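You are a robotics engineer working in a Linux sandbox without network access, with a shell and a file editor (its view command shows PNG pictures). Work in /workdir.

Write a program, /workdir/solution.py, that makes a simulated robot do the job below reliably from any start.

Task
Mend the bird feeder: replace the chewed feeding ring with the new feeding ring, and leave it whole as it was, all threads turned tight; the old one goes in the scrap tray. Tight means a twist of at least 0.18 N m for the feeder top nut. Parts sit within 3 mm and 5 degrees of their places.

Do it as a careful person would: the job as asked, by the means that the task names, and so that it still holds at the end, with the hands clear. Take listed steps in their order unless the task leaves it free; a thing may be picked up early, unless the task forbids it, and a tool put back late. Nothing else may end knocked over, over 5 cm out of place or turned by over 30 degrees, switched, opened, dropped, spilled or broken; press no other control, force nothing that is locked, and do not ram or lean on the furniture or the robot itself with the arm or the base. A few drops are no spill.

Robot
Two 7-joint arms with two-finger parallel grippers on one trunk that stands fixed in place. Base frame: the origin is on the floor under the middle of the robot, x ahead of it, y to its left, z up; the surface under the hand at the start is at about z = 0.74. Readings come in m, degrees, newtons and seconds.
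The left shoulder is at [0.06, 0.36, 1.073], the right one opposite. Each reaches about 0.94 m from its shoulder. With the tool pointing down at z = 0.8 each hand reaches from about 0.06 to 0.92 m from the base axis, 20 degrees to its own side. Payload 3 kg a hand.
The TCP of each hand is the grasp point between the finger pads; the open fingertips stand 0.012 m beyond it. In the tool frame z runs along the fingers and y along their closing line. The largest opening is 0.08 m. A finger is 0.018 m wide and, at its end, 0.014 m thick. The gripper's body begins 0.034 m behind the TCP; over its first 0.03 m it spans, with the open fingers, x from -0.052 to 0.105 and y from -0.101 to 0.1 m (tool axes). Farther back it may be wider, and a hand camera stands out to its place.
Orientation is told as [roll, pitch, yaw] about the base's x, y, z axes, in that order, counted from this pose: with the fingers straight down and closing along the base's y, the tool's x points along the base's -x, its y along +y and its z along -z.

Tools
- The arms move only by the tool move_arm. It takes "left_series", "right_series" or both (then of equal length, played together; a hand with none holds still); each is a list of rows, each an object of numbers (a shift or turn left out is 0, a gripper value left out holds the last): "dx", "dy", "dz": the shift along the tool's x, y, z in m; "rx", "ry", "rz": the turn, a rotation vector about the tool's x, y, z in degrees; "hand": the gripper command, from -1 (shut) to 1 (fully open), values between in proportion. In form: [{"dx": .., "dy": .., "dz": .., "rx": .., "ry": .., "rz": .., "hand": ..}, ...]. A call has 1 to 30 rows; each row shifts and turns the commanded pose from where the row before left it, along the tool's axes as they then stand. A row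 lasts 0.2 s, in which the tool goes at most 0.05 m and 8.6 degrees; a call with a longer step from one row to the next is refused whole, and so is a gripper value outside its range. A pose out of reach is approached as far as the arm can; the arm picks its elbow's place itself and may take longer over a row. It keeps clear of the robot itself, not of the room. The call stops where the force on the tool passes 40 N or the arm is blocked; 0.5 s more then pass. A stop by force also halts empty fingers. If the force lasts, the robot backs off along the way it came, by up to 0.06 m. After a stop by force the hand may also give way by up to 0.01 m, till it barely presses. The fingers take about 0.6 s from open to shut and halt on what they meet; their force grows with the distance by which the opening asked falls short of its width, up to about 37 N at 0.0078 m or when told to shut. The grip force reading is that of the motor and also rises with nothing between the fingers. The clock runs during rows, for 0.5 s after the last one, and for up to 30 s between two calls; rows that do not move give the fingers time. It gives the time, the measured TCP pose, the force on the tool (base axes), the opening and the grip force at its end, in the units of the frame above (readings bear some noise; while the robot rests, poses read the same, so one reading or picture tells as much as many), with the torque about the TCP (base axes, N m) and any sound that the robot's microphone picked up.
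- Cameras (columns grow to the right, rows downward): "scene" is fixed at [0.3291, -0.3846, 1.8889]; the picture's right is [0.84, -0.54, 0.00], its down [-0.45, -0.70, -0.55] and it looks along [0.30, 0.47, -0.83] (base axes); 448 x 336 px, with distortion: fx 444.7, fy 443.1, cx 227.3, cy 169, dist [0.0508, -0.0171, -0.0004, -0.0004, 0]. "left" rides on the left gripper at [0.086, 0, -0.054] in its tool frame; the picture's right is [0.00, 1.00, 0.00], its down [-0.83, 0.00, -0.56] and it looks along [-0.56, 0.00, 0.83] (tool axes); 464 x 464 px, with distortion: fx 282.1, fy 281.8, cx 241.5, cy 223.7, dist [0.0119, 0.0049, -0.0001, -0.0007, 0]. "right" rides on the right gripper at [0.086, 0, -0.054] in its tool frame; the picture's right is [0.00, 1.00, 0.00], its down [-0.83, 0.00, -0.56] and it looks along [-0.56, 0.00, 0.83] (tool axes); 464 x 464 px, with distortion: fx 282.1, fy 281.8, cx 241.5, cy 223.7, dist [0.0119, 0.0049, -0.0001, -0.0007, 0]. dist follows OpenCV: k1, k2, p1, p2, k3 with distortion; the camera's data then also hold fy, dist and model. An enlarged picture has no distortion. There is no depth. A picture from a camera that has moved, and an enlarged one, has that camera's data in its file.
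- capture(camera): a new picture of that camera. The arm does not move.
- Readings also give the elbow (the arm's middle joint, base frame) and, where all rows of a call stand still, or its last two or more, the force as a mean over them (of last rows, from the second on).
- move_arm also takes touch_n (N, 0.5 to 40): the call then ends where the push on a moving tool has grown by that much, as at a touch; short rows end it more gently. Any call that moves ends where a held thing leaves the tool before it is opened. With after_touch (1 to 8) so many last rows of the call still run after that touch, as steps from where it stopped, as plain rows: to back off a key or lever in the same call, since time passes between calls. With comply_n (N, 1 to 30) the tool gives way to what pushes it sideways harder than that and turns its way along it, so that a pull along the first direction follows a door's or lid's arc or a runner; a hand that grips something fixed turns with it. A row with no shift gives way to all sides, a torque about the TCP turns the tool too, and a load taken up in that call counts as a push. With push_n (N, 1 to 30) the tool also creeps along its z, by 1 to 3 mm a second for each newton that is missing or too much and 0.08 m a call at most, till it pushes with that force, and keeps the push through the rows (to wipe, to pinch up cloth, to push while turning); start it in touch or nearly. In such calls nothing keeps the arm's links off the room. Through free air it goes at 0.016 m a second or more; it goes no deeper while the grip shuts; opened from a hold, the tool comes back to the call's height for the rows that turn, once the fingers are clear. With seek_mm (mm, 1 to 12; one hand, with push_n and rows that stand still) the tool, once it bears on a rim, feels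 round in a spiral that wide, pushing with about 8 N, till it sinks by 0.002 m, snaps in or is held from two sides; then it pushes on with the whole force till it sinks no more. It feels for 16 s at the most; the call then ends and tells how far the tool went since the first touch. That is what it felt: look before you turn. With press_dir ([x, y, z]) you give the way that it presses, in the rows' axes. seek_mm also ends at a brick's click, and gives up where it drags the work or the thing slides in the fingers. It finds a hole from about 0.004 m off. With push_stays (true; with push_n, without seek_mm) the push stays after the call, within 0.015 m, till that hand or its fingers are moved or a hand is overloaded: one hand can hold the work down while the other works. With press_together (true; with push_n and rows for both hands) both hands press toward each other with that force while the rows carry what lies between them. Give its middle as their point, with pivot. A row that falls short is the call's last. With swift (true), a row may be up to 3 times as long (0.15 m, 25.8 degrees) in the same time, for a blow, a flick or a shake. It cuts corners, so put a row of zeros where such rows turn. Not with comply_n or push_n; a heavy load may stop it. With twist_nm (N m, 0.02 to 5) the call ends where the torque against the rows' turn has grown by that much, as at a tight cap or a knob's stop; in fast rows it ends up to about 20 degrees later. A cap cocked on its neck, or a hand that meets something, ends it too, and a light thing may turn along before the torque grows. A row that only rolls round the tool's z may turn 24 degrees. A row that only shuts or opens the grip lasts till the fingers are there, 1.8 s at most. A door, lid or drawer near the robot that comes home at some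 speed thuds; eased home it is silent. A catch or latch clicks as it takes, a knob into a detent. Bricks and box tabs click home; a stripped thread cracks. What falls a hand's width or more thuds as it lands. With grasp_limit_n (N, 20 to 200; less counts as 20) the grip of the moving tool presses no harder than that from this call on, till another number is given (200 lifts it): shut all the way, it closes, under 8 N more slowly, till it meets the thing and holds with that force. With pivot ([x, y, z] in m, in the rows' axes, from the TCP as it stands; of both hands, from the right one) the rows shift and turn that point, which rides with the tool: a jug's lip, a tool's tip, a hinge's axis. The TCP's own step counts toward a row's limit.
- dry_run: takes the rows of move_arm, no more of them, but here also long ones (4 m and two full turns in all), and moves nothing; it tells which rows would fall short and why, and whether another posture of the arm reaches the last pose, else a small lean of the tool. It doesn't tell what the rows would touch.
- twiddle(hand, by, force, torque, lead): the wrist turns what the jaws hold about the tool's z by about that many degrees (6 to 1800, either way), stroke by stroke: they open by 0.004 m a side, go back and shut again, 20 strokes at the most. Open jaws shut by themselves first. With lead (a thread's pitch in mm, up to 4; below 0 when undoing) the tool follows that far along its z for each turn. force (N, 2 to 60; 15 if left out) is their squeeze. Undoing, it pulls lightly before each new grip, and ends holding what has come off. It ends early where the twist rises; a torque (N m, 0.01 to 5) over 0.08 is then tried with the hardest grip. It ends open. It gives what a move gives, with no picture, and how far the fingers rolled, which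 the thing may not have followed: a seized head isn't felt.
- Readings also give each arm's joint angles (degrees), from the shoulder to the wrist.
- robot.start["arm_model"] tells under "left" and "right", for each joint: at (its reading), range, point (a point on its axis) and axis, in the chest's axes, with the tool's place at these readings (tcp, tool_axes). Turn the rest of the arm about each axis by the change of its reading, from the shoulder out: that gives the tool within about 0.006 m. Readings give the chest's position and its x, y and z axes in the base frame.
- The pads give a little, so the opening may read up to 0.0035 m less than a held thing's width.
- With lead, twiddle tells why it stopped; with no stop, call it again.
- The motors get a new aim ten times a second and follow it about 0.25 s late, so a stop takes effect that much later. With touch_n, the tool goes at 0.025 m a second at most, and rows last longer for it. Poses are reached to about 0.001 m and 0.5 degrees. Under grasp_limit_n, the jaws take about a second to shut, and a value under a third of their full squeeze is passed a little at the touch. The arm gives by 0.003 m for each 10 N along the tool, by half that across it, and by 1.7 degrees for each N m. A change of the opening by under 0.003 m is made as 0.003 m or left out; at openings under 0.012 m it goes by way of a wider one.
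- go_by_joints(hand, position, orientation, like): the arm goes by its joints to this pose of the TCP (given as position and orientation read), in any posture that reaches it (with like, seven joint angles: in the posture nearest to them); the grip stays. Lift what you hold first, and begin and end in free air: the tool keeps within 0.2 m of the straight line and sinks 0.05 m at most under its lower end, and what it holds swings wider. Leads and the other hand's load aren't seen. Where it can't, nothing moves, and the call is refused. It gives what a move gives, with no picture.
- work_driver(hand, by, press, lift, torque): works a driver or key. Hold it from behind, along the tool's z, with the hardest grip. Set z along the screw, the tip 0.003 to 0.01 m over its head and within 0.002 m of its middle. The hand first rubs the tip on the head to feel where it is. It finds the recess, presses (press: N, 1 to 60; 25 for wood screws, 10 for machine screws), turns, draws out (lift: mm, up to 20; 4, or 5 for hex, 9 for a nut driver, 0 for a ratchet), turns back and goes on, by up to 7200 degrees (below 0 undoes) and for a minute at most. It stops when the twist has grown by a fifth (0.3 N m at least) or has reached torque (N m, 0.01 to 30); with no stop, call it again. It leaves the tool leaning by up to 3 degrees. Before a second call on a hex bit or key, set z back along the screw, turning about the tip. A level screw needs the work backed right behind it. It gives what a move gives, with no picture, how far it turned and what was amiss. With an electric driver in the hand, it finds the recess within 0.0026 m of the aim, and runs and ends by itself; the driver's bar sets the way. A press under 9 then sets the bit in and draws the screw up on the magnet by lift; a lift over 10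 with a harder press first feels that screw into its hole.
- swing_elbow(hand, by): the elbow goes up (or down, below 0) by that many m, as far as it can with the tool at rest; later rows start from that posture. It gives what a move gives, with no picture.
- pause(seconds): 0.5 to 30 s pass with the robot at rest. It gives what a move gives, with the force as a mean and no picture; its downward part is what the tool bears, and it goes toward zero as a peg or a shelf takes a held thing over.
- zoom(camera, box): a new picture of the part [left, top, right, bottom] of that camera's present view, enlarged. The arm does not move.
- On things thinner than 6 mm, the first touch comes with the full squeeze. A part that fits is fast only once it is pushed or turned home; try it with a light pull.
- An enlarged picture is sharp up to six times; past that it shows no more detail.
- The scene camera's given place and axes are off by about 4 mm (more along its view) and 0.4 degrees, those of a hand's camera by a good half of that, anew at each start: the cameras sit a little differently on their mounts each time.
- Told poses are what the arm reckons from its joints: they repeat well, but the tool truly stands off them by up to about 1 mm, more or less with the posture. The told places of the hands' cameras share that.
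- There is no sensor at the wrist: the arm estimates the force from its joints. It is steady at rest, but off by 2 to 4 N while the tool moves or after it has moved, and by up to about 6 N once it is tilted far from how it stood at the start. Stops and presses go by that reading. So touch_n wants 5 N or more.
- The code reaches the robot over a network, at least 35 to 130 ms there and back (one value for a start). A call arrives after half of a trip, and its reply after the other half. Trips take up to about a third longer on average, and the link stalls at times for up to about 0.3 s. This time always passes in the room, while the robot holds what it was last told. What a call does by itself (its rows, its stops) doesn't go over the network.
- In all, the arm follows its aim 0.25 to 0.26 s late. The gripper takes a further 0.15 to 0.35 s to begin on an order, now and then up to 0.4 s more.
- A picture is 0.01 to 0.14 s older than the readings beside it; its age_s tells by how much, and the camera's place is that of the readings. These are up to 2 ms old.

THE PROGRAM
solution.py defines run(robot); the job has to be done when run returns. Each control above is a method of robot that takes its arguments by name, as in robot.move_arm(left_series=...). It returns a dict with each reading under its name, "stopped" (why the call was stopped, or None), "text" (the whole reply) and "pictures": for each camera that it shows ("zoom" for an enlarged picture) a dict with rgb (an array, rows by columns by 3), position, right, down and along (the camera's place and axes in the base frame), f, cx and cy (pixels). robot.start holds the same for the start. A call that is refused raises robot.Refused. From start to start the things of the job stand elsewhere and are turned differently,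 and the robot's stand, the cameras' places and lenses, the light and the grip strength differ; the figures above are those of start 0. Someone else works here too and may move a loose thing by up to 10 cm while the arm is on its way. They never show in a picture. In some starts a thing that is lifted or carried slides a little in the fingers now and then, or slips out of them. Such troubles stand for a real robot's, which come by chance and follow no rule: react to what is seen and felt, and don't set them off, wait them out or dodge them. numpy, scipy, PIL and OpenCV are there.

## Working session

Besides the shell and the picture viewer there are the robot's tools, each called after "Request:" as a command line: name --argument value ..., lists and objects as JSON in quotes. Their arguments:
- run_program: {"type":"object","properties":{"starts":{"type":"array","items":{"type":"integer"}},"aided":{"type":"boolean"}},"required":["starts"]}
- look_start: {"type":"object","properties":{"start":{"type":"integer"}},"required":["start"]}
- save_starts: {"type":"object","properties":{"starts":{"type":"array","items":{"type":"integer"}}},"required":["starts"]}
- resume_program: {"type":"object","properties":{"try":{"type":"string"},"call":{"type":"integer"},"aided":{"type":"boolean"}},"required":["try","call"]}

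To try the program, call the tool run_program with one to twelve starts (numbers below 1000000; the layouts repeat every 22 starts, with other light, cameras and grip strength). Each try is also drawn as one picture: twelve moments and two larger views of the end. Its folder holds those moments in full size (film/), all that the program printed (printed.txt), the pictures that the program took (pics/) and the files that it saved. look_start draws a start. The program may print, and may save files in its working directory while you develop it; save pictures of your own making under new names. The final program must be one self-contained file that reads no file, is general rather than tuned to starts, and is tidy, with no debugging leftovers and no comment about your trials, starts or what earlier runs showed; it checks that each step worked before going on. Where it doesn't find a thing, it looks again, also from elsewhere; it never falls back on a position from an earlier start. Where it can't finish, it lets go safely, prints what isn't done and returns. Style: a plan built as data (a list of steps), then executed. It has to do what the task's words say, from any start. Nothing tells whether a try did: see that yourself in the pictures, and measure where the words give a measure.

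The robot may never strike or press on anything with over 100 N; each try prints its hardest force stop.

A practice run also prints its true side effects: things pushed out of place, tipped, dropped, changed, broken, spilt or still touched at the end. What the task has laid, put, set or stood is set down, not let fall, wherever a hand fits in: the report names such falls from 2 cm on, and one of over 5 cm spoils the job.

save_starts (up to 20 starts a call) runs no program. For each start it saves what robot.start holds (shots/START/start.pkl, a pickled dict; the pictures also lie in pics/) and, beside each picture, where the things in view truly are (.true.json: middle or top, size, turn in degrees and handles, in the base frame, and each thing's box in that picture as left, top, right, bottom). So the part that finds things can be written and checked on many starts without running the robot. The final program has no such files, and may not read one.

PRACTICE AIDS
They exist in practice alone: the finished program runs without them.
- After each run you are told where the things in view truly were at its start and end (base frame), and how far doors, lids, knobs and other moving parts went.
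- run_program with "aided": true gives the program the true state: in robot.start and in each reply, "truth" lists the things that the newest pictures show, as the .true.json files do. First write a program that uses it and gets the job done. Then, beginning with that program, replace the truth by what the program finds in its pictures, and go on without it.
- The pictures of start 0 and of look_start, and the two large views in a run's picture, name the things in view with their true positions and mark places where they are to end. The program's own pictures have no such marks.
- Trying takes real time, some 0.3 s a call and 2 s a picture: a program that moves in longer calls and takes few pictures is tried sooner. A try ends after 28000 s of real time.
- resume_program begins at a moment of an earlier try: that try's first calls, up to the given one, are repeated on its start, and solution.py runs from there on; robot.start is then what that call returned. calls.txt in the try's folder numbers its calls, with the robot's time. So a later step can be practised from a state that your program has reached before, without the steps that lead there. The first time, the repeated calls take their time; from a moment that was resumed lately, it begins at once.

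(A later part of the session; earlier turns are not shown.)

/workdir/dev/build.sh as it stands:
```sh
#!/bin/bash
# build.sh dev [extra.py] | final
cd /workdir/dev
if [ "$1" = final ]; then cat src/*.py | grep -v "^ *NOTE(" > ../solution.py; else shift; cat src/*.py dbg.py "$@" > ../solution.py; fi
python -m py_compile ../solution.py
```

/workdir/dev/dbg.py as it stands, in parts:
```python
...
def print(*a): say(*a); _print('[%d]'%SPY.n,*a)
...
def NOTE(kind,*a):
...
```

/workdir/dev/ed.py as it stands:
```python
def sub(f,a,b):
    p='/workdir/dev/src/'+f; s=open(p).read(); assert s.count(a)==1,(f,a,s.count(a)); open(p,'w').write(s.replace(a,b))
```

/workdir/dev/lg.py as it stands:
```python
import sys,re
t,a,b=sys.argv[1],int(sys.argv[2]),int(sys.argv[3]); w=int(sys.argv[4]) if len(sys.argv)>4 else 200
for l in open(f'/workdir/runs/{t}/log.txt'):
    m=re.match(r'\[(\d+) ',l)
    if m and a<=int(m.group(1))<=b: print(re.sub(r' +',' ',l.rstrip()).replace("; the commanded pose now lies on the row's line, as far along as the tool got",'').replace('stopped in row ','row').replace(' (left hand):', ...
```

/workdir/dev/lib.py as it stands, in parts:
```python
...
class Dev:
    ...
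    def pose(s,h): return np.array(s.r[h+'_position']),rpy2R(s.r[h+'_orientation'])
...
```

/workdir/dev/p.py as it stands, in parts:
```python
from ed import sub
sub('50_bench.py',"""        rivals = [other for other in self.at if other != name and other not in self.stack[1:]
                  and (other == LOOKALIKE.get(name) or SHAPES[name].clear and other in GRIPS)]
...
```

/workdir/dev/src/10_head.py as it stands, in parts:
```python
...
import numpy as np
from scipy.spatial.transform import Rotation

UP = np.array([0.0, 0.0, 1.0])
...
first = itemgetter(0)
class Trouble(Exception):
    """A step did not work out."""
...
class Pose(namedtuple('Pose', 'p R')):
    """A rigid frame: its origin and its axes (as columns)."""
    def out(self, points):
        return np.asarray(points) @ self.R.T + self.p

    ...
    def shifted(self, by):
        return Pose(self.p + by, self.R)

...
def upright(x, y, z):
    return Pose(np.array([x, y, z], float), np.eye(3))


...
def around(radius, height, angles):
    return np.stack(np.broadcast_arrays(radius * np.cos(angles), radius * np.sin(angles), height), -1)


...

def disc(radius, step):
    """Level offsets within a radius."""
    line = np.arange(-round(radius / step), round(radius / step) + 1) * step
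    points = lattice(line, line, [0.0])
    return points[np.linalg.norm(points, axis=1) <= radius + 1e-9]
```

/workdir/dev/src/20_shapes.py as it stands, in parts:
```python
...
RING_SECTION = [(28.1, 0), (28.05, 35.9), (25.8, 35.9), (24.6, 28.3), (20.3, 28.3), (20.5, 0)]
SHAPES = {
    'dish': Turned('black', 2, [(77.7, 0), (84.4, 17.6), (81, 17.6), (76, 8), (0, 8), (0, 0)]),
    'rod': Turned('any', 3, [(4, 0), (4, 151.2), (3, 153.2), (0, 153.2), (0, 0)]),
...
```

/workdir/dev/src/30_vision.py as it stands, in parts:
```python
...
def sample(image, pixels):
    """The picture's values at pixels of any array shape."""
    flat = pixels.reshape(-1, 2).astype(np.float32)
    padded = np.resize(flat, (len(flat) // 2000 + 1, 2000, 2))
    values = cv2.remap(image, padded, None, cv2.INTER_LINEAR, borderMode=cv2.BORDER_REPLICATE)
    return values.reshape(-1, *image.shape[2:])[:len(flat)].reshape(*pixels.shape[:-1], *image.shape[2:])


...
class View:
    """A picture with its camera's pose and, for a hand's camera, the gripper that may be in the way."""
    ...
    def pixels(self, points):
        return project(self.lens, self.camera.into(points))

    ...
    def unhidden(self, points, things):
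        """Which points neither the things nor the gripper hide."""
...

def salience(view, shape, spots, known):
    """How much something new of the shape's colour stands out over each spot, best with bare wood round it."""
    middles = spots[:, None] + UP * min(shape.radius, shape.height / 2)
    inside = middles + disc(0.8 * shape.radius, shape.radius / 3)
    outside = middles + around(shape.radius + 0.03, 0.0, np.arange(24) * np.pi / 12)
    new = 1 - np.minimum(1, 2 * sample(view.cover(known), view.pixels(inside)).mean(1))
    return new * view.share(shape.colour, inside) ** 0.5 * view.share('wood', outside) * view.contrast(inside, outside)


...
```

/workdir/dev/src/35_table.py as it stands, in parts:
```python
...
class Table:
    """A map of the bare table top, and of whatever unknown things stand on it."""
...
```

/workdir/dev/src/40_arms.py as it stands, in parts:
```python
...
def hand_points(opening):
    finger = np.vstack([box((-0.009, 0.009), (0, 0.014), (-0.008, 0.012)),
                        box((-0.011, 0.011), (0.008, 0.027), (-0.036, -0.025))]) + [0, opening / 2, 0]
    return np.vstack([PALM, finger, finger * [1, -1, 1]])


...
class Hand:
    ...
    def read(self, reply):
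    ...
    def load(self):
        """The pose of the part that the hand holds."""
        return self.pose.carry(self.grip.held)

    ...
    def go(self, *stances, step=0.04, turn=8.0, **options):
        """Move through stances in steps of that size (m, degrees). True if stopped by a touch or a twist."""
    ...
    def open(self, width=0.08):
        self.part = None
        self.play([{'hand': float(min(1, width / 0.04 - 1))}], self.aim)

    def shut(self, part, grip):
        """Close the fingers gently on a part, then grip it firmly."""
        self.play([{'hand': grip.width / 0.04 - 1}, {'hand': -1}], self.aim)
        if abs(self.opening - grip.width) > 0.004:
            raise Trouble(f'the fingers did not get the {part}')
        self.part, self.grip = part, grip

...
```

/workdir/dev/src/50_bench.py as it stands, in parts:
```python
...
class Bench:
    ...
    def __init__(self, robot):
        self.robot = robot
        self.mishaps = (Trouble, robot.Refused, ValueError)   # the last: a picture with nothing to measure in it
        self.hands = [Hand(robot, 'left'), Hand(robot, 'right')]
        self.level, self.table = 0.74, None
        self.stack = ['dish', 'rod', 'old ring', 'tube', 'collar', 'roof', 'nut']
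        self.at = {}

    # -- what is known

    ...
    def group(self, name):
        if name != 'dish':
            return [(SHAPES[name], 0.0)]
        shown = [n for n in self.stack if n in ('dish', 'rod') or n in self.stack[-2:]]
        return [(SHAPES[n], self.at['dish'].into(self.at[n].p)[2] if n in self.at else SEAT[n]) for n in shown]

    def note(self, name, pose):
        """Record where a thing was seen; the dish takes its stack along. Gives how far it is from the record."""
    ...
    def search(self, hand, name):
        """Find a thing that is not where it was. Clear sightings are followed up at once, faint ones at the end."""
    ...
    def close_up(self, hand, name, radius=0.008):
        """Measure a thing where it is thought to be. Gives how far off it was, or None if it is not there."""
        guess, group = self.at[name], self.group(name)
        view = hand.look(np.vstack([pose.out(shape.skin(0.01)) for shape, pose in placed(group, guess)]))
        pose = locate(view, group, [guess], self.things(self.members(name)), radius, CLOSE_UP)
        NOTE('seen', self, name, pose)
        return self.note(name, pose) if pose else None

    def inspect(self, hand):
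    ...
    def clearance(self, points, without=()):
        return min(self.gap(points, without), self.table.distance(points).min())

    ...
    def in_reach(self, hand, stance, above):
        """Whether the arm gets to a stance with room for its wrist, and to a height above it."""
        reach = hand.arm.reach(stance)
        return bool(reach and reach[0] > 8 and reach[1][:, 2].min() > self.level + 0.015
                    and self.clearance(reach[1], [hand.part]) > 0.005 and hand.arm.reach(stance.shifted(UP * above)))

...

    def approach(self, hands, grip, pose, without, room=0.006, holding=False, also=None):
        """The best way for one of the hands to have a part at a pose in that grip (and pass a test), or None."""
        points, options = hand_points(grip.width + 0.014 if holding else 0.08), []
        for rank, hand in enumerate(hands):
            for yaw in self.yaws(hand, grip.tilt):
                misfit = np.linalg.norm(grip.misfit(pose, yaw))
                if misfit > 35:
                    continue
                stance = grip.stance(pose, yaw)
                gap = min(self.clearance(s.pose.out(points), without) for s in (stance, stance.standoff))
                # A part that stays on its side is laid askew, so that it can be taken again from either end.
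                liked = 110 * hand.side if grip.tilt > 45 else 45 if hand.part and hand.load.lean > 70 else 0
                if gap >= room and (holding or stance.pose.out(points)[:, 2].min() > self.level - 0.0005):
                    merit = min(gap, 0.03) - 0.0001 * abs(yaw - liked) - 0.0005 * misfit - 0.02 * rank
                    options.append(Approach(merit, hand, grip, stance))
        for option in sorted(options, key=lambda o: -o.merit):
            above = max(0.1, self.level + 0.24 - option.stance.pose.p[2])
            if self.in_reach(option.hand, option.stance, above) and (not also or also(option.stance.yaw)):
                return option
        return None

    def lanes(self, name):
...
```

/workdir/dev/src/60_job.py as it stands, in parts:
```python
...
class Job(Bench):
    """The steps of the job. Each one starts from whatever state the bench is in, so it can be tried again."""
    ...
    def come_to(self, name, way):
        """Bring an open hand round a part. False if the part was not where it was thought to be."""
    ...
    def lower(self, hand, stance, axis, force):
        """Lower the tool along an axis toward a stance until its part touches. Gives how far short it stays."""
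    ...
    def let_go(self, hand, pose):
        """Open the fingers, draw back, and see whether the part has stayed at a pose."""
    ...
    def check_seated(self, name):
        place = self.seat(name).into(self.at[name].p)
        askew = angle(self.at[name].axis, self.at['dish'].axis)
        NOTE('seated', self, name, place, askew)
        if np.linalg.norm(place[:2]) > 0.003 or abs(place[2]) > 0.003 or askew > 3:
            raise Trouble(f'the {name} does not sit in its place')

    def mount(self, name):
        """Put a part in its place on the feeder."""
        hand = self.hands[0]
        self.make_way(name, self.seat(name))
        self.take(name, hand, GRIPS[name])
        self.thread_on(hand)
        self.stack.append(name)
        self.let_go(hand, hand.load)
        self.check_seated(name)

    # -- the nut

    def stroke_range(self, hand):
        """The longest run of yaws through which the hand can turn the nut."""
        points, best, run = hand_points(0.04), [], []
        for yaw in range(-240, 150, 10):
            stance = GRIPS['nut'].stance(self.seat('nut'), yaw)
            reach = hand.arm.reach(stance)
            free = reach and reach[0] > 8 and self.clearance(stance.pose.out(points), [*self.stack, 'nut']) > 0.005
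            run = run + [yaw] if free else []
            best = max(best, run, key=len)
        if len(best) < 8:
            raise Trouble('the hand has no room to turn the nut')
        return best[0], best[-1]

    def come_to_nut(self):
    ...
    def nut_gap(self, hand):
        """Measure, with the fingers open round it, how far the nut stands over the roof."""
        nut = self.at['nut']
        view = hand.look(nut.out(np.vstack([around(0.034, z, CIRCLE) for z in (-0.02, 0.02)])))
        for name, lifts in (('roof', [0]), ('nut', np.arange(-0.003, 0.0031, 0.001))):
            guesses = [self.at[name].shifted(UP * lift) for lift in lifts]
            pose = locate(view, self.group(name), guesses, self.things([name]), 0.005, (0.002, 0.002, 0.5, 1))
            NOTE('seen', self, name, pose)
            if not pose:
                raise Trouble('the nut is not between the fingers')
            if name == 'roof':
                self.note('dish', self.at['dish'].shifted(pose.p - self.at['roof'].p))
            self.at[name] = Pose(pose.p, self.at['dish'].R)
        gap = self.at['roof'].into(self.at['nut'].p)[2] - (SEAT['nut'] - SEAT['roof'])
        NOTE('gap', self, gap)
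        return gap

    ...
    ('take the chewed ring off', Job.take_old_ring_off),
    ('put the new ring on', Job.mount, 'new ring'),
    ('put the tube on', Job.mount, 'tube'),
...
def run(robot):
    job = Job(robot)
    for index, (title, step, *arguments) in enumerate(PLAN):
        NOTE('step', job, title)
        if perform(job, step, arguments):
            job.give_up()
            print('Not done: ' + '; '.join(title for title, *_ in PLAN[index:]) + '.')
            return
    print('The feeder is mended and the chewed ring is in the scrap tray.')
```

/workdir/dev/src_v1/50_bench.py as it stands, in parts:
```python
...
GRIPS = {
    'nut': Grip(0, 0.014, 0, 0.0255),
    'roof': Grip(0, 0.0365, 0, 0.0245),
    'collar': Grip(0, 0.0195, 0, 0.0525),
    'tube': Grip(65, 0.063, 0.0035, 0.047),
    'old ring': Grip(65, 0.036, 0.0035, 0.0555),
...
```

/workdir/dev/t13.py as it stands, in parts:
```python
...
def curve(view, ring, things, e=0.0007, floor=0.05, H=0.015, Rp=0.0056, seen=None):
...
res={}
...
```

```bash
cd /workdir/dev; rm -rf src_v2; cp -r src src_v2; python - <<'E'
from ed import sub
sub('10_head.py', """def disc(radius, step):""", """def longest_run(values, test):
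    return max((list(run) for good, run in itertools.groupby(values, test) if good), key=len, default=[])


def disc(radius, step):""")
sub('20_shapes.py', """SHAPES = {
""", """PORT_HEIGHT, PORT_RADIUS, RING_WALLS = 0.0149, 0.0058, (0.0204, 0.0281)
SHAPES = {
""")
sub('30_vision.py', """def salience(view, shape, spots, known):""", '''def port_bearing(view, foot, things):
    """Which way the four ports of an upright feeding ring face, from 0 to 90 degrees."""
    def rims(wider=0.0, onward=0.0):
        phases = np.arange(24) * np.pi / 12 + onward / PORT_RADIUS
        aside, up, _ = around(PORT_RADIUS + wider, 0.0, phases).T
        bearings = np.radians(np.arange(360))[:, None]
        return foot + np.hstack([around(r, PORT_HEIGHT + up, bearings + np.arcsin(aside / r)) for r in RING_WALLS])

    def change(a, b):
        return np.sum((sample(view.tone, view.pixels(a)) - sample(view.tone, view.pixels(b))) ** 2, axis=-1)

    across, along = change(rims(-0.0005), rims(0.0005)), change(rims(0, -0.0005), rims(0, 0.0005))
    seen = view.unhidden(rims().reshape(-1, 3), things).reshape(across.shape)
    agree = seen * (across - along) / (across + along + 0.1 ** 2)
    total, count = (values.reshape(4, 90, -1).sum((0, 2)) for values in (agree, seen))
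    return np.argmax(total / np.sqrt(count + 1))


def salience(view, shape, spots, known):''')
sub('50_bench.py', """        self.at = {}
""", """        self.at = {}
        self.ports = {'old ring': 0, 'new ring': 0}   # which way they faced when the ring was last seen on the dish
""")
sub('50_bench.py', """        return self.note(name, pose) if pose else None
""", """        if not pose:
            return None
        moved = self.note(name, pose)
        if name in self.ports and name in self.stack:
            self.ports[name] = port_bearing(view, pose.p, self.things())
            NOTE('ports', name, self.ports[name])
        return moved
""")
sub('50_bench.py', '''    def approach(self, hands, grip, pose, without, room=0.006, holding=False, also=None):
        """The best way for one of the hands to have a part at a pose in that grip (and pass a test), or None."""
''', '''    def approach(self, hands, grip, pose, without, room=0.006, holding=False, also=None):
        """The best way for one of the hands to have a part at a pose in that grip (and pass a test), or None."""
        ways = self.approaches(hands, grip, pose, without, room, holding)
        return next((way for way in ways if not also or also(way.stance.yaw)), None)

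    def approaches(self, hands, grip, pose, without, room, holding=False):
        """All the ways to have a part at a pose in that grip, the best first."""
''')
sub('50_bench.py', """            if self.in_reach(option.hand, option.stance, above) and (not also or also(option.stance.yaw)):
                return option
        return None
""", """            if self.in_reach(option.hand, option.stance, above):
                yield option
""")
sub('60_job.py', """        points, best, run = hand_points(0.04), [], []
        for yaw in range(-240, 150, 10):
            stance = GRIPS['nut'].stance(self.seat('nut'), yaw)
            reach = hand.arm.reach(stance)
            free = reach and reach[0] > 8 and self.clearance(stance.pose.out(points), [*self.stack, 'nut']) > 0.005
            run = run + [yaw] if free else []
            best = max(best, run, key=len)
        if len(best) < 8:
            raise Trouble('the hand has no room to turn the nut')
        return best[0], best[-1]
""", """        def free(yaw):
            stance = GRIPS['nut'].stance(self.seat('nut'), yaw)
            reach, room = hand.arm.reach(stance), self.clearance(stance.pose.out(points), [*self.stack, 'nut'])
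            return bool(reach and reach[0] > 8 and room > 0.005)

        points = hand_points(0.04)
        yaws = longest_run(range(-240, 150, 10), free)
        if len(yaws) < 8:
            raise Trouble('the hand has no room to turn the nut')
        return yaws[0], yaws[-1]
""")
sub('60_job.py', """    # -- the nut
""", '''    def ports_off(self):
        """By how many degrees the new ring has to turn to face as the old one did."""
        return (self.ports['old ring'] - self.ports['new ring'] + 45) % 90 - 45

    def put_new_ring_on(self):
        """Mount the new ring and turn it on its seat, a stroke at a time, to face as the old one did."""
        name, hand, grip = 'new ring', self.hands[0], GRIPS['new ring']
        self.mount(name)
        for _ in range(8):
            ways = {round(w.stance.yaw, -1): w for w in self.approaches([hand], grip, self.at[name], self.stack, 0.005)}
            yaws = longest_run(np.sort(self.yaws(hand, grip.tilt)), lambda yaw: yaw in ways)
            NOTE('turn ring', yaws, self.ports_off())
            if abs(self.ports_off()) <= 2 or len(yaws) < 2:
                break
            start = min(yaws, key=lambda yaw: abs(yaw + self.ports_off() / 2 - np.mean(yaws)))
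            if self.come_to(name, ways[start]):
                hand.shut(name, grip)
                seat, end = hand.load, np.clip(start + self.ports_off(), yaws[0], yaws[-1])
                hand.go(*(grip.stance(seat.shifted(UP * 0.002), yaw) for yaw in (start, end)), turn=4, touch_n=12)
                self.lower(hand, grip.stance(seat, end), seat.axis, 7)
                self.let_go(hand, hand.load)
        self.check_seated(name)
        if abs(self.ports_off()) > 4:
            print(f'The ports of the new ring stay turned by {abs(self.ports_off())} degrees.')

    # -- the nut
''')
sub('60_job.py', "('put the new ring on', Job.mount, 'new ring'),", "('put the new ring on', Job.put_new_ring_on),")
E
cat t6.py | head -30; cat > t14.py <<'E'
import re,glob,json,pickle,os,sys,time
import numpy as np, cv2
src=''.join(open(f).read() for f in sorted(glob.glob('src/*.py'))); NOTE=lambda *a:None; exec(src)
errs=[]
for d in pickle.load(open('ringviews.pkl','rb')):
    v=View(d['pic'],Pose(*d['me']),Pose(*d['tool']),0.08); ring=upright(*d['p'])
    things=[(SHAPES['new ring'],ring),(SHAPES['rod'],ring),(SHAPES['dish'],ring.shifted(-UP*0.008))]
    errs.append(int((port_bearing(v,ring.p,things)-d['yaw']+45)%90-45))
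print(errs[::2]); print(errs[1::2])
for run in sorted(glob.glob('../runs/044_*')+glob.glob('../runs/049_*')+glob.glob('../runs/050_*')):
    snaps=pickle.load(open(run+'/snaps.pkl','rb'))
    if 'put the tube on' not in snaps: continue
    S=snaps['put the tube on']
    class R: start=S['start']; Refused=KeyError
    job=Job(R); job.at={k:Pose(np.array(p),np.array(R_)) for k,(p,R_) in S['at'].items()}; job.stack=S['stack']; job.level=S['level']
    job.table=Table.__new__(Table); job.table.__dict__.update(S['table'])
    hand=next(h for h in job.hands if h.name==S['hands'][0]['name']); grip=GRIPS['new ring']; t=time.time()
    ways = {round(w.stance.yaw, -1): w for w in job.approaches([hand], grip, job.at['new ring'], job.stack, 0.005)}
    print(run[8:],hand.name,sorted(int(k) for k in ways),[int(y) for y in longest_run(np.sort(job.yaws(hand, grip.tilt)), lambda yaw: yaw in ways)],job.stroke_range(hand),'%.1f'%(time.time()-t))
E
python t14.py
```

```text
import sys
from vis import *
def restore(t,title):
    snaps=pickle.load(open(f'/workdir/runs/{t}/snaps.pkl','rb')); S=snaps[[k for k in snaps if title in k][0]]
    class R: start=S['start']; Refused=Exception
    job=Job(R)
    job.at={k:Pose(np.array(p),np.array(R)) for k,(p,R) in S['at'].items()}; job.stack=S['stack']; job.level=S['level']
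    job.table=Table.__new__(Table); job.table.__dict__.update(S['table'])
    job.hands=[next(h for h in job.hands if h.name==d['name']) for d in S['hands']]
    for h,d in zip(job.hands,S['hands']):
        h.part=d['part']; h.grip=d['grip'] and Grip(d['grip'][0],Pose(*d['grip'][1]),d['grip'][2]); h.mount_error=d['me'] and Pose(*d['me'])
        h.aim=h.stance=Stance(Pose(*d['aim']),d['yaw']); h.pose=h.aim.pose
    return job
[-1, 0, 1, 0, 1, 0, 1, -1, -1, -1, -1, -1, 1, 0, -2, 0, 0, -1, -3, 0, 0, 0, 0, 0, 2, 1, 3, 0]
[1, -1, -1, 1, -1, 0, 0, 0, 0, 0, 0, 0, 0, 0, 0, 0, 0, 0, 0, 0, -1, 0, -2, 1, 0, 1, 1, 0]
044_start66 left [80, 90, 100, 110, 120, 130, 140] [80, 90, 100, 110, 120, 130, 140] (-220, 110) 0.5
044_start67 left [80, 90, 100, 110, 120, 130, 140] [80, 90, 100, 110, 120, 130, 140] (-240, 100) 0.5
044_start68 left [80, 90, 100, 110, 120, 130, 140] [80, 90, 100, 110, 120, 130, 140] (-210, 90) 0.5
044_start69 left [110, 120, 130] [110, 120, 130] (-240, 90) 0.4
044_start72 left [80, 100, 110, 120] [100, 110, 120] (-240, 70) 0.4
044_start73 left [80, 90, 100, 110, 120, 130] [80, 90, 100, 110, 120, 130] (-220, 100) 0.4
044_start74 left [80, 90, 100, 110, 120, 130, 140] [80, 90, 100, 110, 120, 130, 140] (-240, 100) 0.5
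044_start76 left [80, 90, 100, 110, 120, 130] [80, 90, 100, 110, 120, 130] (-240, 90) 0.5
044_start77 left [80, 90, 100, 110, 120, 130, 140] [80, 90, 100, 110, 120, 130, 140] (-230, 90) 0.5
044_start78 left [80, 90, 100, 110, 120, 130] [80, 90, 100, 110, 120, 130] (-240, 80) 0.4
044_start79 left [80, 90, 100, 110, 120, 130, 140] [80, 90, 100, 110, 120, 130, 140] (-220, 90) 0.5
044_start81 left [80, 90, 100, 110, 120, 130, 140] [80, 90, 100, 110, 120, 130, 140] (-240, 100) 0.5
049_start48 left [80, 90, 100, 110, 120, 130, 140] [80, 90, 100, 110, 120, 130, 140] (-210, 100) 0.5
049_start49 left [80, 90, 100, 110, 120, 140] [80, 90, 100, 110, 120] (-210, 100) 0.4
049_start53 left [80, 90, 100, 110, 120, 130, 140] [80, 90, 100, 110, 120, 130, 140] (-230, 100) 0.5
049_start58 left [80, 90, 100, 110, 120, 140] [80, 90, 100, 110, 120] (-200, 110) 0.4
050_start82 left [80, 90, 100, 110, 120, 130, 140] [80, 90, 100, 110, 120, 130, 140] (-240, 100) 0.5
050_start83 left [80, 90, 100, 110, 120, 130] [80, 90, 100, 110, 120, 130] (-240, 70) 0.5
050_start84 left [80, 90, 100, 110, 120, 130] [80, 90, 100, 110, 120, 130] (-240, 100) 0.4
050_start85 left [80, 90, 100, 110, 120, 130, 140] [80, 90, 100, 110, 120, 130, 140] (-240, 100) 0.5
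050_start86 left [80, 90, 100, 110, 120, 130, 140] [80, 90, 100, 110, 120, 130, 140] (-240, 100) 0.4
050_start87 left [100, 110, 120, 130, 140] [100, 110, 120, 130, 140] (-240, 100) 0.4
050_start88 left [80, 90, 100, 110, 120, 130, 140] [80, 90, 100, 110, 120, 130, 140] (-210, 110) 0.4
050_start89 left [80, 90, 100, 110, 120, 130, 140] [80, 90, 100, 110, 120, 130, 140] (-240, 100) 0.4
050_start90 left [80, 90, 100, 110, 120, 130, 140] [80, 90, 100, 110, 120, 130, 140] (-210, 90) 0.5
050_start91 left [80, 90, 100, 110, 120, 130] [80, 90, 100, 110, 120, 130] (-240, 90) 0.4
050_start92 left [80, 90, 100, 110, 120, 130, 140] [80, 90, 100, 110, 120, 130, 140] (-220, 90) 0.5
050_start93 left [80, 90, 100, 110, 120, 130, 140] [80, 90, 100, 110, 120, 130, 140] (-210, 100) 0.4
```

```bash
cd /workdir/dev; python - <<'E'
s=open('t13.py').read()
s=s[:s.index('res={}')]+'''res={}
from scipy.ndimage import gaussian_filter1d as gf
for d in D:
    v=View(d['pic'],Pose(*d['me']),Pose(*d['tool']),0.08); ring=upright(*d['p'])
    things=[(SHAPES['new ring'],ring),(SHAPES['rod'],ring),(SHAPES['dish'],ring.shifted(-UP*0.008))]
    seen=None
    for e in (0.0003,0.0005):
      for floor in (0.06,0.1,0.16):
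       for H,Rp in ((0.0146,0.0056),(0.0148,0.0056),(0.0146,0.0058),(0.0149,0.0058),(0.015,0.006),(0.0146,0.006)):
        agree,seen=curve(v,ring,things,e,floor,H,Rp,seen)
        for w in (0,0.5,1):
          for sm in (0.01,1.5):
            W=np.array([1,w])[None,:,None]
            s=(agree*seen*W).sum((1,2)).reshape(4,90).sum(0); n=(seen*W*W).sum((1,2)).reshape(4,90).sum(0)
            m=gf(s/np.sqrt(n+1),sm,mode='wrap'); k=np.argmax(m); far=np.abs((np.arange(90)-k+45)%90-45)>8
            res.setdefault((e,floor,H,Rp,w,sm),[]).append(((k-d['yaw']+45)%90-45,m[k],m[far].max()))
out=[]
for k,r in res.items():
    r=np.array(r); out.append((np.sqrt(np.mean(r[:,0]**2)),k,'max',np.abs(r[:,0]).max(),'old rms %.2f'%np.sqrt(np.mean(r[::2,0]**2)),'ratio worst %.2f med %.2f'%((r[:,2]/r[:,1]).max(),np.median(r[:,2]/r[:,1]))))
for o in sorted(out)[:25]: print('%.2f'%o[0],*o[1:])
'''
open('t13.py','w').write(s)
E
python t13.py
```

```text
0.58 (0.0003, 0.16, 0.0146, 0.0058, 0.5, 0.01) max 2.0 old rms 0.68 ratio worst 0.77 med 0.34
0.60 (0.0003, 0.1, 0.0146, 0.0058, 0.5, 0.01) max 2.0 old rms 0.68 ratio worst 0.74 med 0.34
0.60 (0.0003, 0.16, 0.0146, 0.0058, 1, 0.01) max 2.0 old rms 0.68 ratio worst 0.77 med 0.35
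0.61 (0.0003, 0.06, 0.0146, 0.0058, 0.5, 0.01) max 2.0 old rms 0.57 ratio worst 0.79 med 0.36
0.63 (0.0003, 0.16, 0.0146, 0.0056, 0.5, 1.5) max 1.0 old rms 0.63 ratio worst 0.66 med 0.35
0.63 (0.0003, 0.16, 0.0148, 0.0056, 1, 1.5) max 1.0 old rms 0.65 ratio worst 0.70 med 0.34
0.63 (0.0003, 0.16, 0.0149, 0.0058, 0.5, 0.01) max 2.0 old rms 0.76 ratio worst 0.72 med 0.34
0.64 (0.0003, 0.06, 0.0148, 0.0056, 0.5, 1.5) max 1.0 old rms 0.65 ratio worst 0.70 med 0.35
0.64 (0.0003, 0.1, 0.0146, 0.0056, 0.5, 1.5) max 1.0 old rms 0.65 ratio worst 0.69 med 0.35
0.64 (0.0003, 0.1, 0.0148, 0.0056, 0.5, 1.5) max 1.0 old rms 0.63 ratio worst 0.67 med 0.35
0.64 (0.0003, 0.16, 0.0148, 0.0056, 0.5, 1.5) max 1.0 old rms 0.63 ratio worst 0.62 med 0.35
0.65 (0.0003, 0.1, 0.0148, 0.0056, 1, 1.5) max 1.0 old rms 0.71 ratio worst 0.75 med 0.37
0.67 (0.0003, 0.06, 0.0146, 0.0056, 0.5, 1.5) max 1.0 old rms 0.68 ratio worst 0.72 med 0.37
0.67 (0.0003, 0.16, 0.0146, 0.0056, 1, 1.5) max 1.0 old rms 0.73 ratio worst 0.75 med 0.35
0.67 (0.0003, 0.16, 0.0149, 0.0058, 1, 0.01) max 2.0 old rms 0.76 ratio worst 0.71 med 0.34
0.67 (0.0005, 0.16, 0.0146, 0.0056, 0.5, 1.5) max 1.0 old rms 0.63 ratio worst 0.71 med 0.37
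0.68 (0.0003, 0.06, 0.0148, 0.0056, 0, 1.5) max 1.0 old rms 0.60 ratio worst 0.68 med 0.39
0.68 (0.0003, 0.1, 0.0146, 0.0056, 1, 1.5) max 1.0 old rms 0.73 ratio worst 0.78 med 0.37
0.68 (0.0003, 0.1, 0.0148, 0.0056, 0, 1.5) max 1.0 old rms 0.60 ratio worst 0.79 med 0.39
0.68 (0.0003, 0.1, 0.0149, 0.0058, 1, 0.01) max 2.0 old rms 0.78 ratio worst 0.76 med 0.35
0.68 (0.0005, 0.1, 0.0146, 0.0056, 0.5, 1.5) max 2.0 old rms 0.65 ratio worst 0.74 med 0.38
0.71 (0.0003, 0.06, 0.0146, 0.0056, 1, 1.5) max 1.0 old rms 0.73 ratio worst 0.82 med 0.39
0.71 (0.0003, 0.06, 0.0148, 0.0056, 1, 1.5) max 1.0 old rms 0.76 ratio worst 0.78 med 0.37
0.71 (0.0003, 0.16, 0.0149, 0.0058, 0.5, 1.5) max 2.0 old rms 0.78 ratio worst 0.63 med 0.34
0.72 (0.0003, 0.1, 0.0146, 0.0056, 0, 1.5) max 1.0 old rms 0.65 ratio worst 0.80 med 0.39
```

```bash
cd /workdir/dev; python - <<'E'
from ed import sub
sub('20_shapes.py', "= 0.0149, 0.0058, (", "= 0.0147, 0.0057, (")
sub('30_vision.py', "change(rims(-0.0005), rims(0.0005)), change(rims(0, -0.0005), rims(0, 0.0005))", "change(rims(-0.0003), rims(0.0003)), change(rims(0, -0.0003), rims(0, 0.0003))")
sub('30_vision.py', "return np.argmax(total / np.sqrt(count + 1))", "return np.argmax(gaussian_filter1d(total / np.sqrt(count + 1), 1.5, mode='wrap'))")
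sub('10_head.py', "from scipy.spatial", "from scipy.ndimage import gaussian_filter1d\nfrom scipy.spatial")
E
python t14.py | head -2; awk 'length>120{print FILENAME": "FNR}' src/*.py; ./build.sh dev
```

```text
[-1, 0, 1, 0, 0, 0, 1, 0, -1, -1, -1, 0, 1, 0, -1, 1, 1, 0, -1, 0, 0, 0, 0, 0, 1, 1, 2, 0]
[1, 0, 0, 0, -1, 1, 1, 0, 0, 0, 0, 0, 1, 0, -1, 0, 0, 0, 0, 0, -1, 0, -1, 1, 1, 0, 1, -1]
```

Request:
run_program --starts '[94,95,98,101]' --aided true

```text
start 94: the program ran to its end; ended at 647 s after 385 calls; force stops 0; side effects: none; picture: runs/052_start94/film.png
truly, at the start (base frame, m): bird feeder dish middle [0.483, -0.02, 0.821], turned -128.0 degrees; new feeding ring middle [0.587, 0.307, 0.758], turned -93.0 degrees; seed tube middle [0.483, -0.02, 0.816], turned -128.0 degrees; feeder roof middle [0.483, -0.02, 0.868], turned -128.0 degrees; feeder top nut middle [0.483, -0.02, 0.902], turned -128.0 degrees; chewed feeding ring middle [0.483, -0.02, 0.766], turned -128.0 degrees; feeder scrap top [0.6, -0.23, 0.744], turned -90.0 degrees; scrap tray middle [0.6, -0.23, 0.755], turned -90.0 degrees; bird feeder leaflet middle [0.882, 0.045, 0.873], turned -86.0 degrees
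truly, at the end (base frame, m): bird feeder dish middle [0.48, -0.02, 0.821], turned -127.0 degrees; new feeding ring middle [0.48, -0.021, 0.766], turned -127.0 degrees; feeder roof middle [0.48, -0.02, 0.868], turned -132.0 degrees; feeder top nut middle [0.48, -0.02, 0.902], turned 156.0 degrees; chewed feeding ring middle [0.598, -0.228, 0.762], turned -138.0 degrees; feeder scrap top [0.6, -0.23, 0.744], turned -90.0 degrees
[385] The feeder is mended and the chewed ring is in the scrap tray.

start 95: the program ran to its end; ended at 680 s after 392 calls; force stops 0; side effects: none; picture: runs/052_start95/film.png
truly, at the start (base frame, m): bird feeder dish middle [0.642, 0.253, 0.821], turned -71.0 degrees; new feeding ring middle [0.579, 0.42, 0.758], turned -74.0 degrees; seed tube middle [0.642, 0.253, 0.816], turned -71.0 degrees; feeder roof middle [0.643, 0.253, 0.868], turned -71.0 degrees; feeder top nut middle [0.642, 0.253, 0.902], turned -71.0 degrees; chewed feeding ring middle [0.642, 0.253, 0.766], turned -71.0 degrees; feeder scrap top [0.75, -0.13, 0.744], turned -90.0 degrees; scrap tray middle [0.75, -0.13, 0.755], turned -90.0 degrees
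truly, at the end (base frame, m): bird feeder dish middle [0.643, 0.253, 0.821], turned -71.0 degrees; new feeding ring middle [0.642, 0.252, 0.766], turned -71.0 degrees; seed tube middle [0.643, 0.253, 0.816], turned -71.0 degrees; feeder roof middle [0.642, 0.252, 0.868], turned -74.0 degrees; feeder top nut middle [0.643, 0.253, 0.902], turned -29.0 degrees; chewed feeding ring middle [0.749, -0.128, 0.762], turned -71.0 degrees; feeder scrap top [0.75, -0.13, 0.744], turned -90.0 degrees
[83] Trouble: the nut slipped out of the fingers.
[392] The feeder is mended and the chewed ring is in the scrap tray.

start 98: the program ran to its end; ended at 690 s after 391 calls; force stops 0; side effects: none; picture: runs/052_start98/film.png
truly, at the start (base frame, m): bird feeder dish middle [0.663, 0.045, 0.821], turned -137.0 degrees; new feeding ring middle [0.721, 0.284, 0.758], turned -94.0 degrees; seed tube middle [0.663, 0.045, 0.816], turned -137.0 degrees; feeder roof middle [0.663, 0.045, 0.868], turned -137.0 degrees; feeder top nut middle [0.663, 0.045, 0.902], turned -137.0 degrees; chewed feeding ring middle [0.663, 0.045, 0.766], turned -137.0 degrees; feeder scrap top [0.7, -0.28, 0.744], turned -90.0 degrees; scrap tray middle [0.7, -0.28, 0.755], turned -90.0 degrees
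truly, at the end (base frame, m): bird feeder dish middle [0.664, 0.044, 0.821], turned -138.0 degrees; new feeding ring middle [0.665, 0.044, 0.766], turned -138.0 degrees; seed tube middle [0.665, 0.044, 0.816], turned -138.0 degrees; feeder roof middle [0.664, 0.044, 0.868], turned -136.0 degrees; feeder top nut middle [0.664, 0.044, 0.902], turned -158.0 degrees; chewed feeding ring middle [0.701, -0.278, 0.762], turned -107.0 degrees; feeder scrap top [0.7, -0.28, 0.744], turned -90.0 degrees
[391] The feeder is mended and the chewed ring is in the scrap tray.

start 101: the program ran to its end; ended at 678 s after 389 calls; force stops 0; side effects: none; picture: runs/052_start101/film.png
truly, at the start (base frame, m): bird feeder dish middle [0.533, 0.207, 0.821], turned -175.0 degrees; new feeding ring middle [0.671, 0.237, 0.758], turned -116.0 degrees; seed tube middle [0.533, 0.207, 0.816], turned -175.0 degrees; feeder roof middle [0.533, 0.207, 0.868], turned -175.0 degrees; feeder top nut middle [0.533, 0.207, 0.902], turned -175.0 degrees; chewed feeding ring middle [0.533, 0.207, 0.766], turned -175.0 degrees; feeder scrap top [0.6, -0.23, 0.744], turned -90.0 degrees; scrap tray middle [0.6, -0.23, 0.755], turned -90.0 degrees
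truly, at the end (base frame, m): bird feeder dish middle [0.533, 0.207, 0.821], turned -176.0 degrees; new feeding ring middle [0.534, 0.207, 0.766], turned -87.0 degrees; seed tube middle [0.535, 0.208, 0.816], turned -176.0 degrees; feeder roof middle [0.534, 0.207, 0.868], turned 79.0 degrees; feeder top nut middle [0.533, 0.207, 0.902], turned 122.0 degrees; chewed feeding ring middle [0.6, -0.23, 0.762], turned 165.0 degrees; feeder scrap top [0.6, -0.23, 0.744], turned -90.0 degrees
[389] The feeder is mended and the chewed ring is in the scrap tray.
```

```bash
cd /workdir/dev; for s in 94 95 98 101; do echo == $s; grep -h "ports\|turn ring" ../runs/052_start$s/log.txt | sed 's/np.int64//g'; done; a=$(grep "STEP put the new ring" ../runs/052_start94/log.txt | sed 's/\[\([0-9]*\).*/\1/'); python lg.py 052_start94 $((a+15)) $((a+48)) 200
```

```text
== 94
[148 257s] ports old ring 53
[184 318s] ports new ring 7
[184 318s] turn ring [(90), (100), (110), (120)] -44
[188 322s] ports new ring 7
[197 335s] ports new ring 66
[197 335s] turn ring [(90), (100), (110), (120)] -13
[201 340s] ports new ring 66
[210 353s] ports new ring 53
[210 353s] turn ring [(90), (100), (110), (120)] 0
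== 95
[167 295s] ports old ring 20
[203 357s] ports new ring 17
[203 357s] turn ring [(90), (100), (110), (120), (130), (140)] 3
[207 361s] ports new ring 17
[216 374s] ports new ring 19
[216 374s] turn ring [(90), (100), (110), (120), (130), (140)] 1
== 98
[151 272s] ports old ring 44
[185 329s] ports new ring 75
[185 329s] turn ring [(80), (90), (100), (110), (120)] -31
[189 334s] ports new ring 76
[198 348s] ports new ring 42
[198 348s] turn ring [(80), (90), (100), (110), (120)] 2
== 101
[169 289s] ports old ring 6
[207 354s] ports new ring 80
[207 354s] turn ring [(80), (90), (100), (110), (120), (130), (140)] 16
[211 358s] ports new ring 80
[220 371s] ports new ring 7
[220 371s] turn ring [(80), (90), (100), (110), (120), (130), (140)] -1
[179 312s] mv l [ 0.4796 -0.0145 0.792 ] yaw 120 d [-0.7 0.2 0. ] F [0.5 2.5 1.1] T [-0.16 0.22 -0.12] w 0.0553 {'touch_n': 9}
[180 314s] mv l [ 0.4798 -0.0148 0.7834] yaw 120 d [-0.5 -0.1 7.7] F [1.3 2. 1.5] T [-0.08 0.25 -0.24] w 0.0553 {'touch_n': 7} row8 TOUCH
[180 314s] lowered new ring -1.3
[184 318s] seen new ring [ 0.4815 -0.0186 0.7474] lean 0.4 0.79/0.92 err [-0.5 1.5 -0.6] tilt 0 yaw -83.0
[184 318s] ports new ring 7
[184 318s] seated new ring [-0.2 -0.6 -1.7] 0.0
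[184 318s] turn ring [np.int64(90), np.int64(100), np.int64(110), np.int64(120)] -44
[186 320s] seen dish [ 0.4815 -0.019 0.7412] lean 0.5 0.74/0.92 err [-0.3 0.5 0.8] tilt 0 yaw -127.0
[188 322s] seen new ring [ 0.4819 -0.0187 0.7473] lean 0.3 0.80/0.92 err [-0.1 1.4 -0.7] tilt 0 yaw -83.0
[188 322s] ports new ring 7
[190 326s] mv l [ 0.4799 -0.016 0.7827] yaw 120 d [-0.2 0.4 -0.9] F [2.3 2.3 3. ] T [-0.04 0.43 -0.22] w 0.08 {'touch_n': 9}
[192 330s] mv l [ 0.482 -0.0147 0.7846] yaw 90 d [ 0.2 0.6 -0.3] F [ 0.5 3.1 -0.1] T [-0.48 0.17 -0.04] w 0.0552 {'touch_n': 12}
[193 332s] mv l [ 0.4824 -0.0148 0.7832] yaw 90 d [0.7 0.5 9. ] F [0.7 3.3 1. ] T [-0.26 0.18 -0.08] w 0.0552 {'touch_n': 7} row4 TOUCH
[193 332s] lowered new ring 0.3
[197 335s] seen new ring [ 0.4807 -0.0186 0.7476] lean 0.6 0.82/0.94 err [-0.2 1.5 -0.4] tilt 0 yaw -114.0
[197 335s] ports new ring 66
[197 335s] turn ring [np.int64(90), np.int64(100), np.int64(110), np.int64(120)] -13
[199 338s] seen dish [ 0.4805 -0.0188 0.7416] lean 0.5 0.77/0.91 err [-1. 0.6 1.2] tilt 0 yaw -127.0
[201 340s] seen new ring [ 0.4807 -0.0184 0.7474] lean 0.4 0.81/0.90 err [-0.2 1.7 -0.6] tilt 0 yaw -114.0
[201 340s] ports new ring 66
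[203 344s] mv l [ 0.4793 -0.0156 0.7837] yaw 110 d [-0.9 -0.4 -0.1] F [2. 3.2 3. ] T [-0.18 0.44 -0.32] w 0.08 {'touch_n': 9}
[205 347s] mv l [ 0.4799 -0.0153 0.7856] yaw 97 d [-0.7 0. -0.3] F [2.8 3.6 2.3] T [-0.18 0.23 -0.37] w 0.056 {'touch_n': 12}
[206 349s] mv l [ 0.4799 -0.0153 0.7839] yaw 97 d [-0.7 -0. 8.7] F [2.2 3.4 3.1] T [-0.1 0.28 -0.34] w 0.056 {'touch_n': 7} row4 TOUCH
[206 349s] lowered new ring -0.0
[210 353s] seen new ring [ 0.48 -0.0185 0.7474] lean 0.5 0.78/0.90 err [-1. 1.7 -0.6] tilt 0 yaw -127.0
[210 353s] ports new ring 53
[210 353s] turn ring [np.int64(90), np.int64(100), np.int64(110), np.int64(120)] 0
[210 353s] seated new ring [-0.5 0.4 -2.2] 0.0
[210 353s] joints left [ 13. -0. -28. 126. 92. 33. 11.] [ 46. 40. -4. 143. 154. 77. 33.]
[210 353s] STEP put the tube on cpu 42
[210 353s] way tube left tilt 65 yaw 110 lean 0 lands 0
```

```bash
cd /workdir/dev; python - <<'E'
import re,glob,numpy as np
d={}
for f in glob.glob('../runs/04[4-9]*/log.txt')+glob.glob('../runs/05*/log.txt'):
    for l in open(f):
        m=re.search(r'seated (.*?) \[(.*?)\] (\S+)',l)
        if m: d.setdefault(m.group(1),[]).append([*map(float,m.group(2).split()),float(m.group(3))])
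for k,v in d.items():
    v=np.array(v); print(k,len(v),'lateral',np.sort(np.hypot(v[:,0],v[:,1]))[-5:].round(1),'z lo',np.sort(v[:,2])[:4],'hi',np.sort(v[:,2])[-4:],'askew',np.sort(v[:,3])[-3:])
E
grep -h "Trouble" ../runs/04[4-9]*/log.txt ../runs/05*/log.txt | sed 's/^\[[^]]*\] //' | cut -c1-90 | sort | uniq -c | sort -rn
```

```text
new ring 36 lateral [0.9 0.9 0.9 1.1 1.7] z lo [-2.2 -1.9 -1.9 -1.8] hi [-0.7 -0.7 -0.7 -0.6] askew [0.  0.  0.8]
tube 31 lateral [1.6 1.6 1.6 1.7 1.8] z lo [-1.6 -1.5 -1.4 -1.3] hi [-0.3 -0.3 -0.2 -0. ] askew [0.  0.  0.8]
collar 30 lateral [0.9 0.9 0.9 1.2 1.3] z lo [-1.6 -1.6 -1.4 -1.4] hi [-0.5 -0.5 -0.5 -0.5] askew [0.  0.  0.8]
roof 65 lateral [1.1 1.1 1.1 1.1 2.2] z lo [-1.9 -1.7 -1.7 -1.6] hi [-0.4 -0.4  0.   0. ] askew [0.  0.  0.8]
nut 35 lateral [3.3 3.3 3.3 3.3 3.3] z lo [-2. -2. -2. -2.] hi [-0.2  0.   0.1  0.5] askew [0. 0. 0.]
      8 Trouble: the tube is nowhere to be seen.
      5 Trouble: the tube slipped out of the fingers.
      5 Trouble: the nut does not sit in its place.
      3 Trouble: the collar slipped out of the fingers.
      2 Trouble: the old ring slipped out of the fingers.
      2 Trouble: the nut slipped out of the fingers.
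      2 Trouble: the new ring slipped out of the fingers.
      2 Trouble: the fingers did not get the nut.
      1 Trouble: the roof slipped out of the fingers.
```

```bash
cd /workdir/dev; python - <<'E'
from ed import sub
sub('60_job.py', "or abs(place[2]) > 0.003 or askew", "or not -0.004 < place[2] < 0.0025 or askew")
E
cat > sm.py <<'E'
"""sm.py RUN: one line per try"""
import sys,glob,re
for r in sorted(glob.glob(f'/workdir/runs/{sys.argv[1]}_*')):
    L=open(r+'/log.txt').read().splitlines()
    t=[re.sub(r' \d+s\]',']',l)[:90] for l in L if 'Trouble' in l or 'Not done' in l or 'Traceback' in l or 'stay turned' in l]
    print(r.split('/')[-1],L[-1][:40],'| ports',[l.split()[-1] for l in L if 'turn ring' in l],'| tw',[re.sub(r'.*twists ','',l) for l in L if 'twists' in l][-1:],'| gap',[l.split()[-1] for l in L if ' gap ' in l][-1:],t)
E
./build.sh dev
```

```text
(no output)
```

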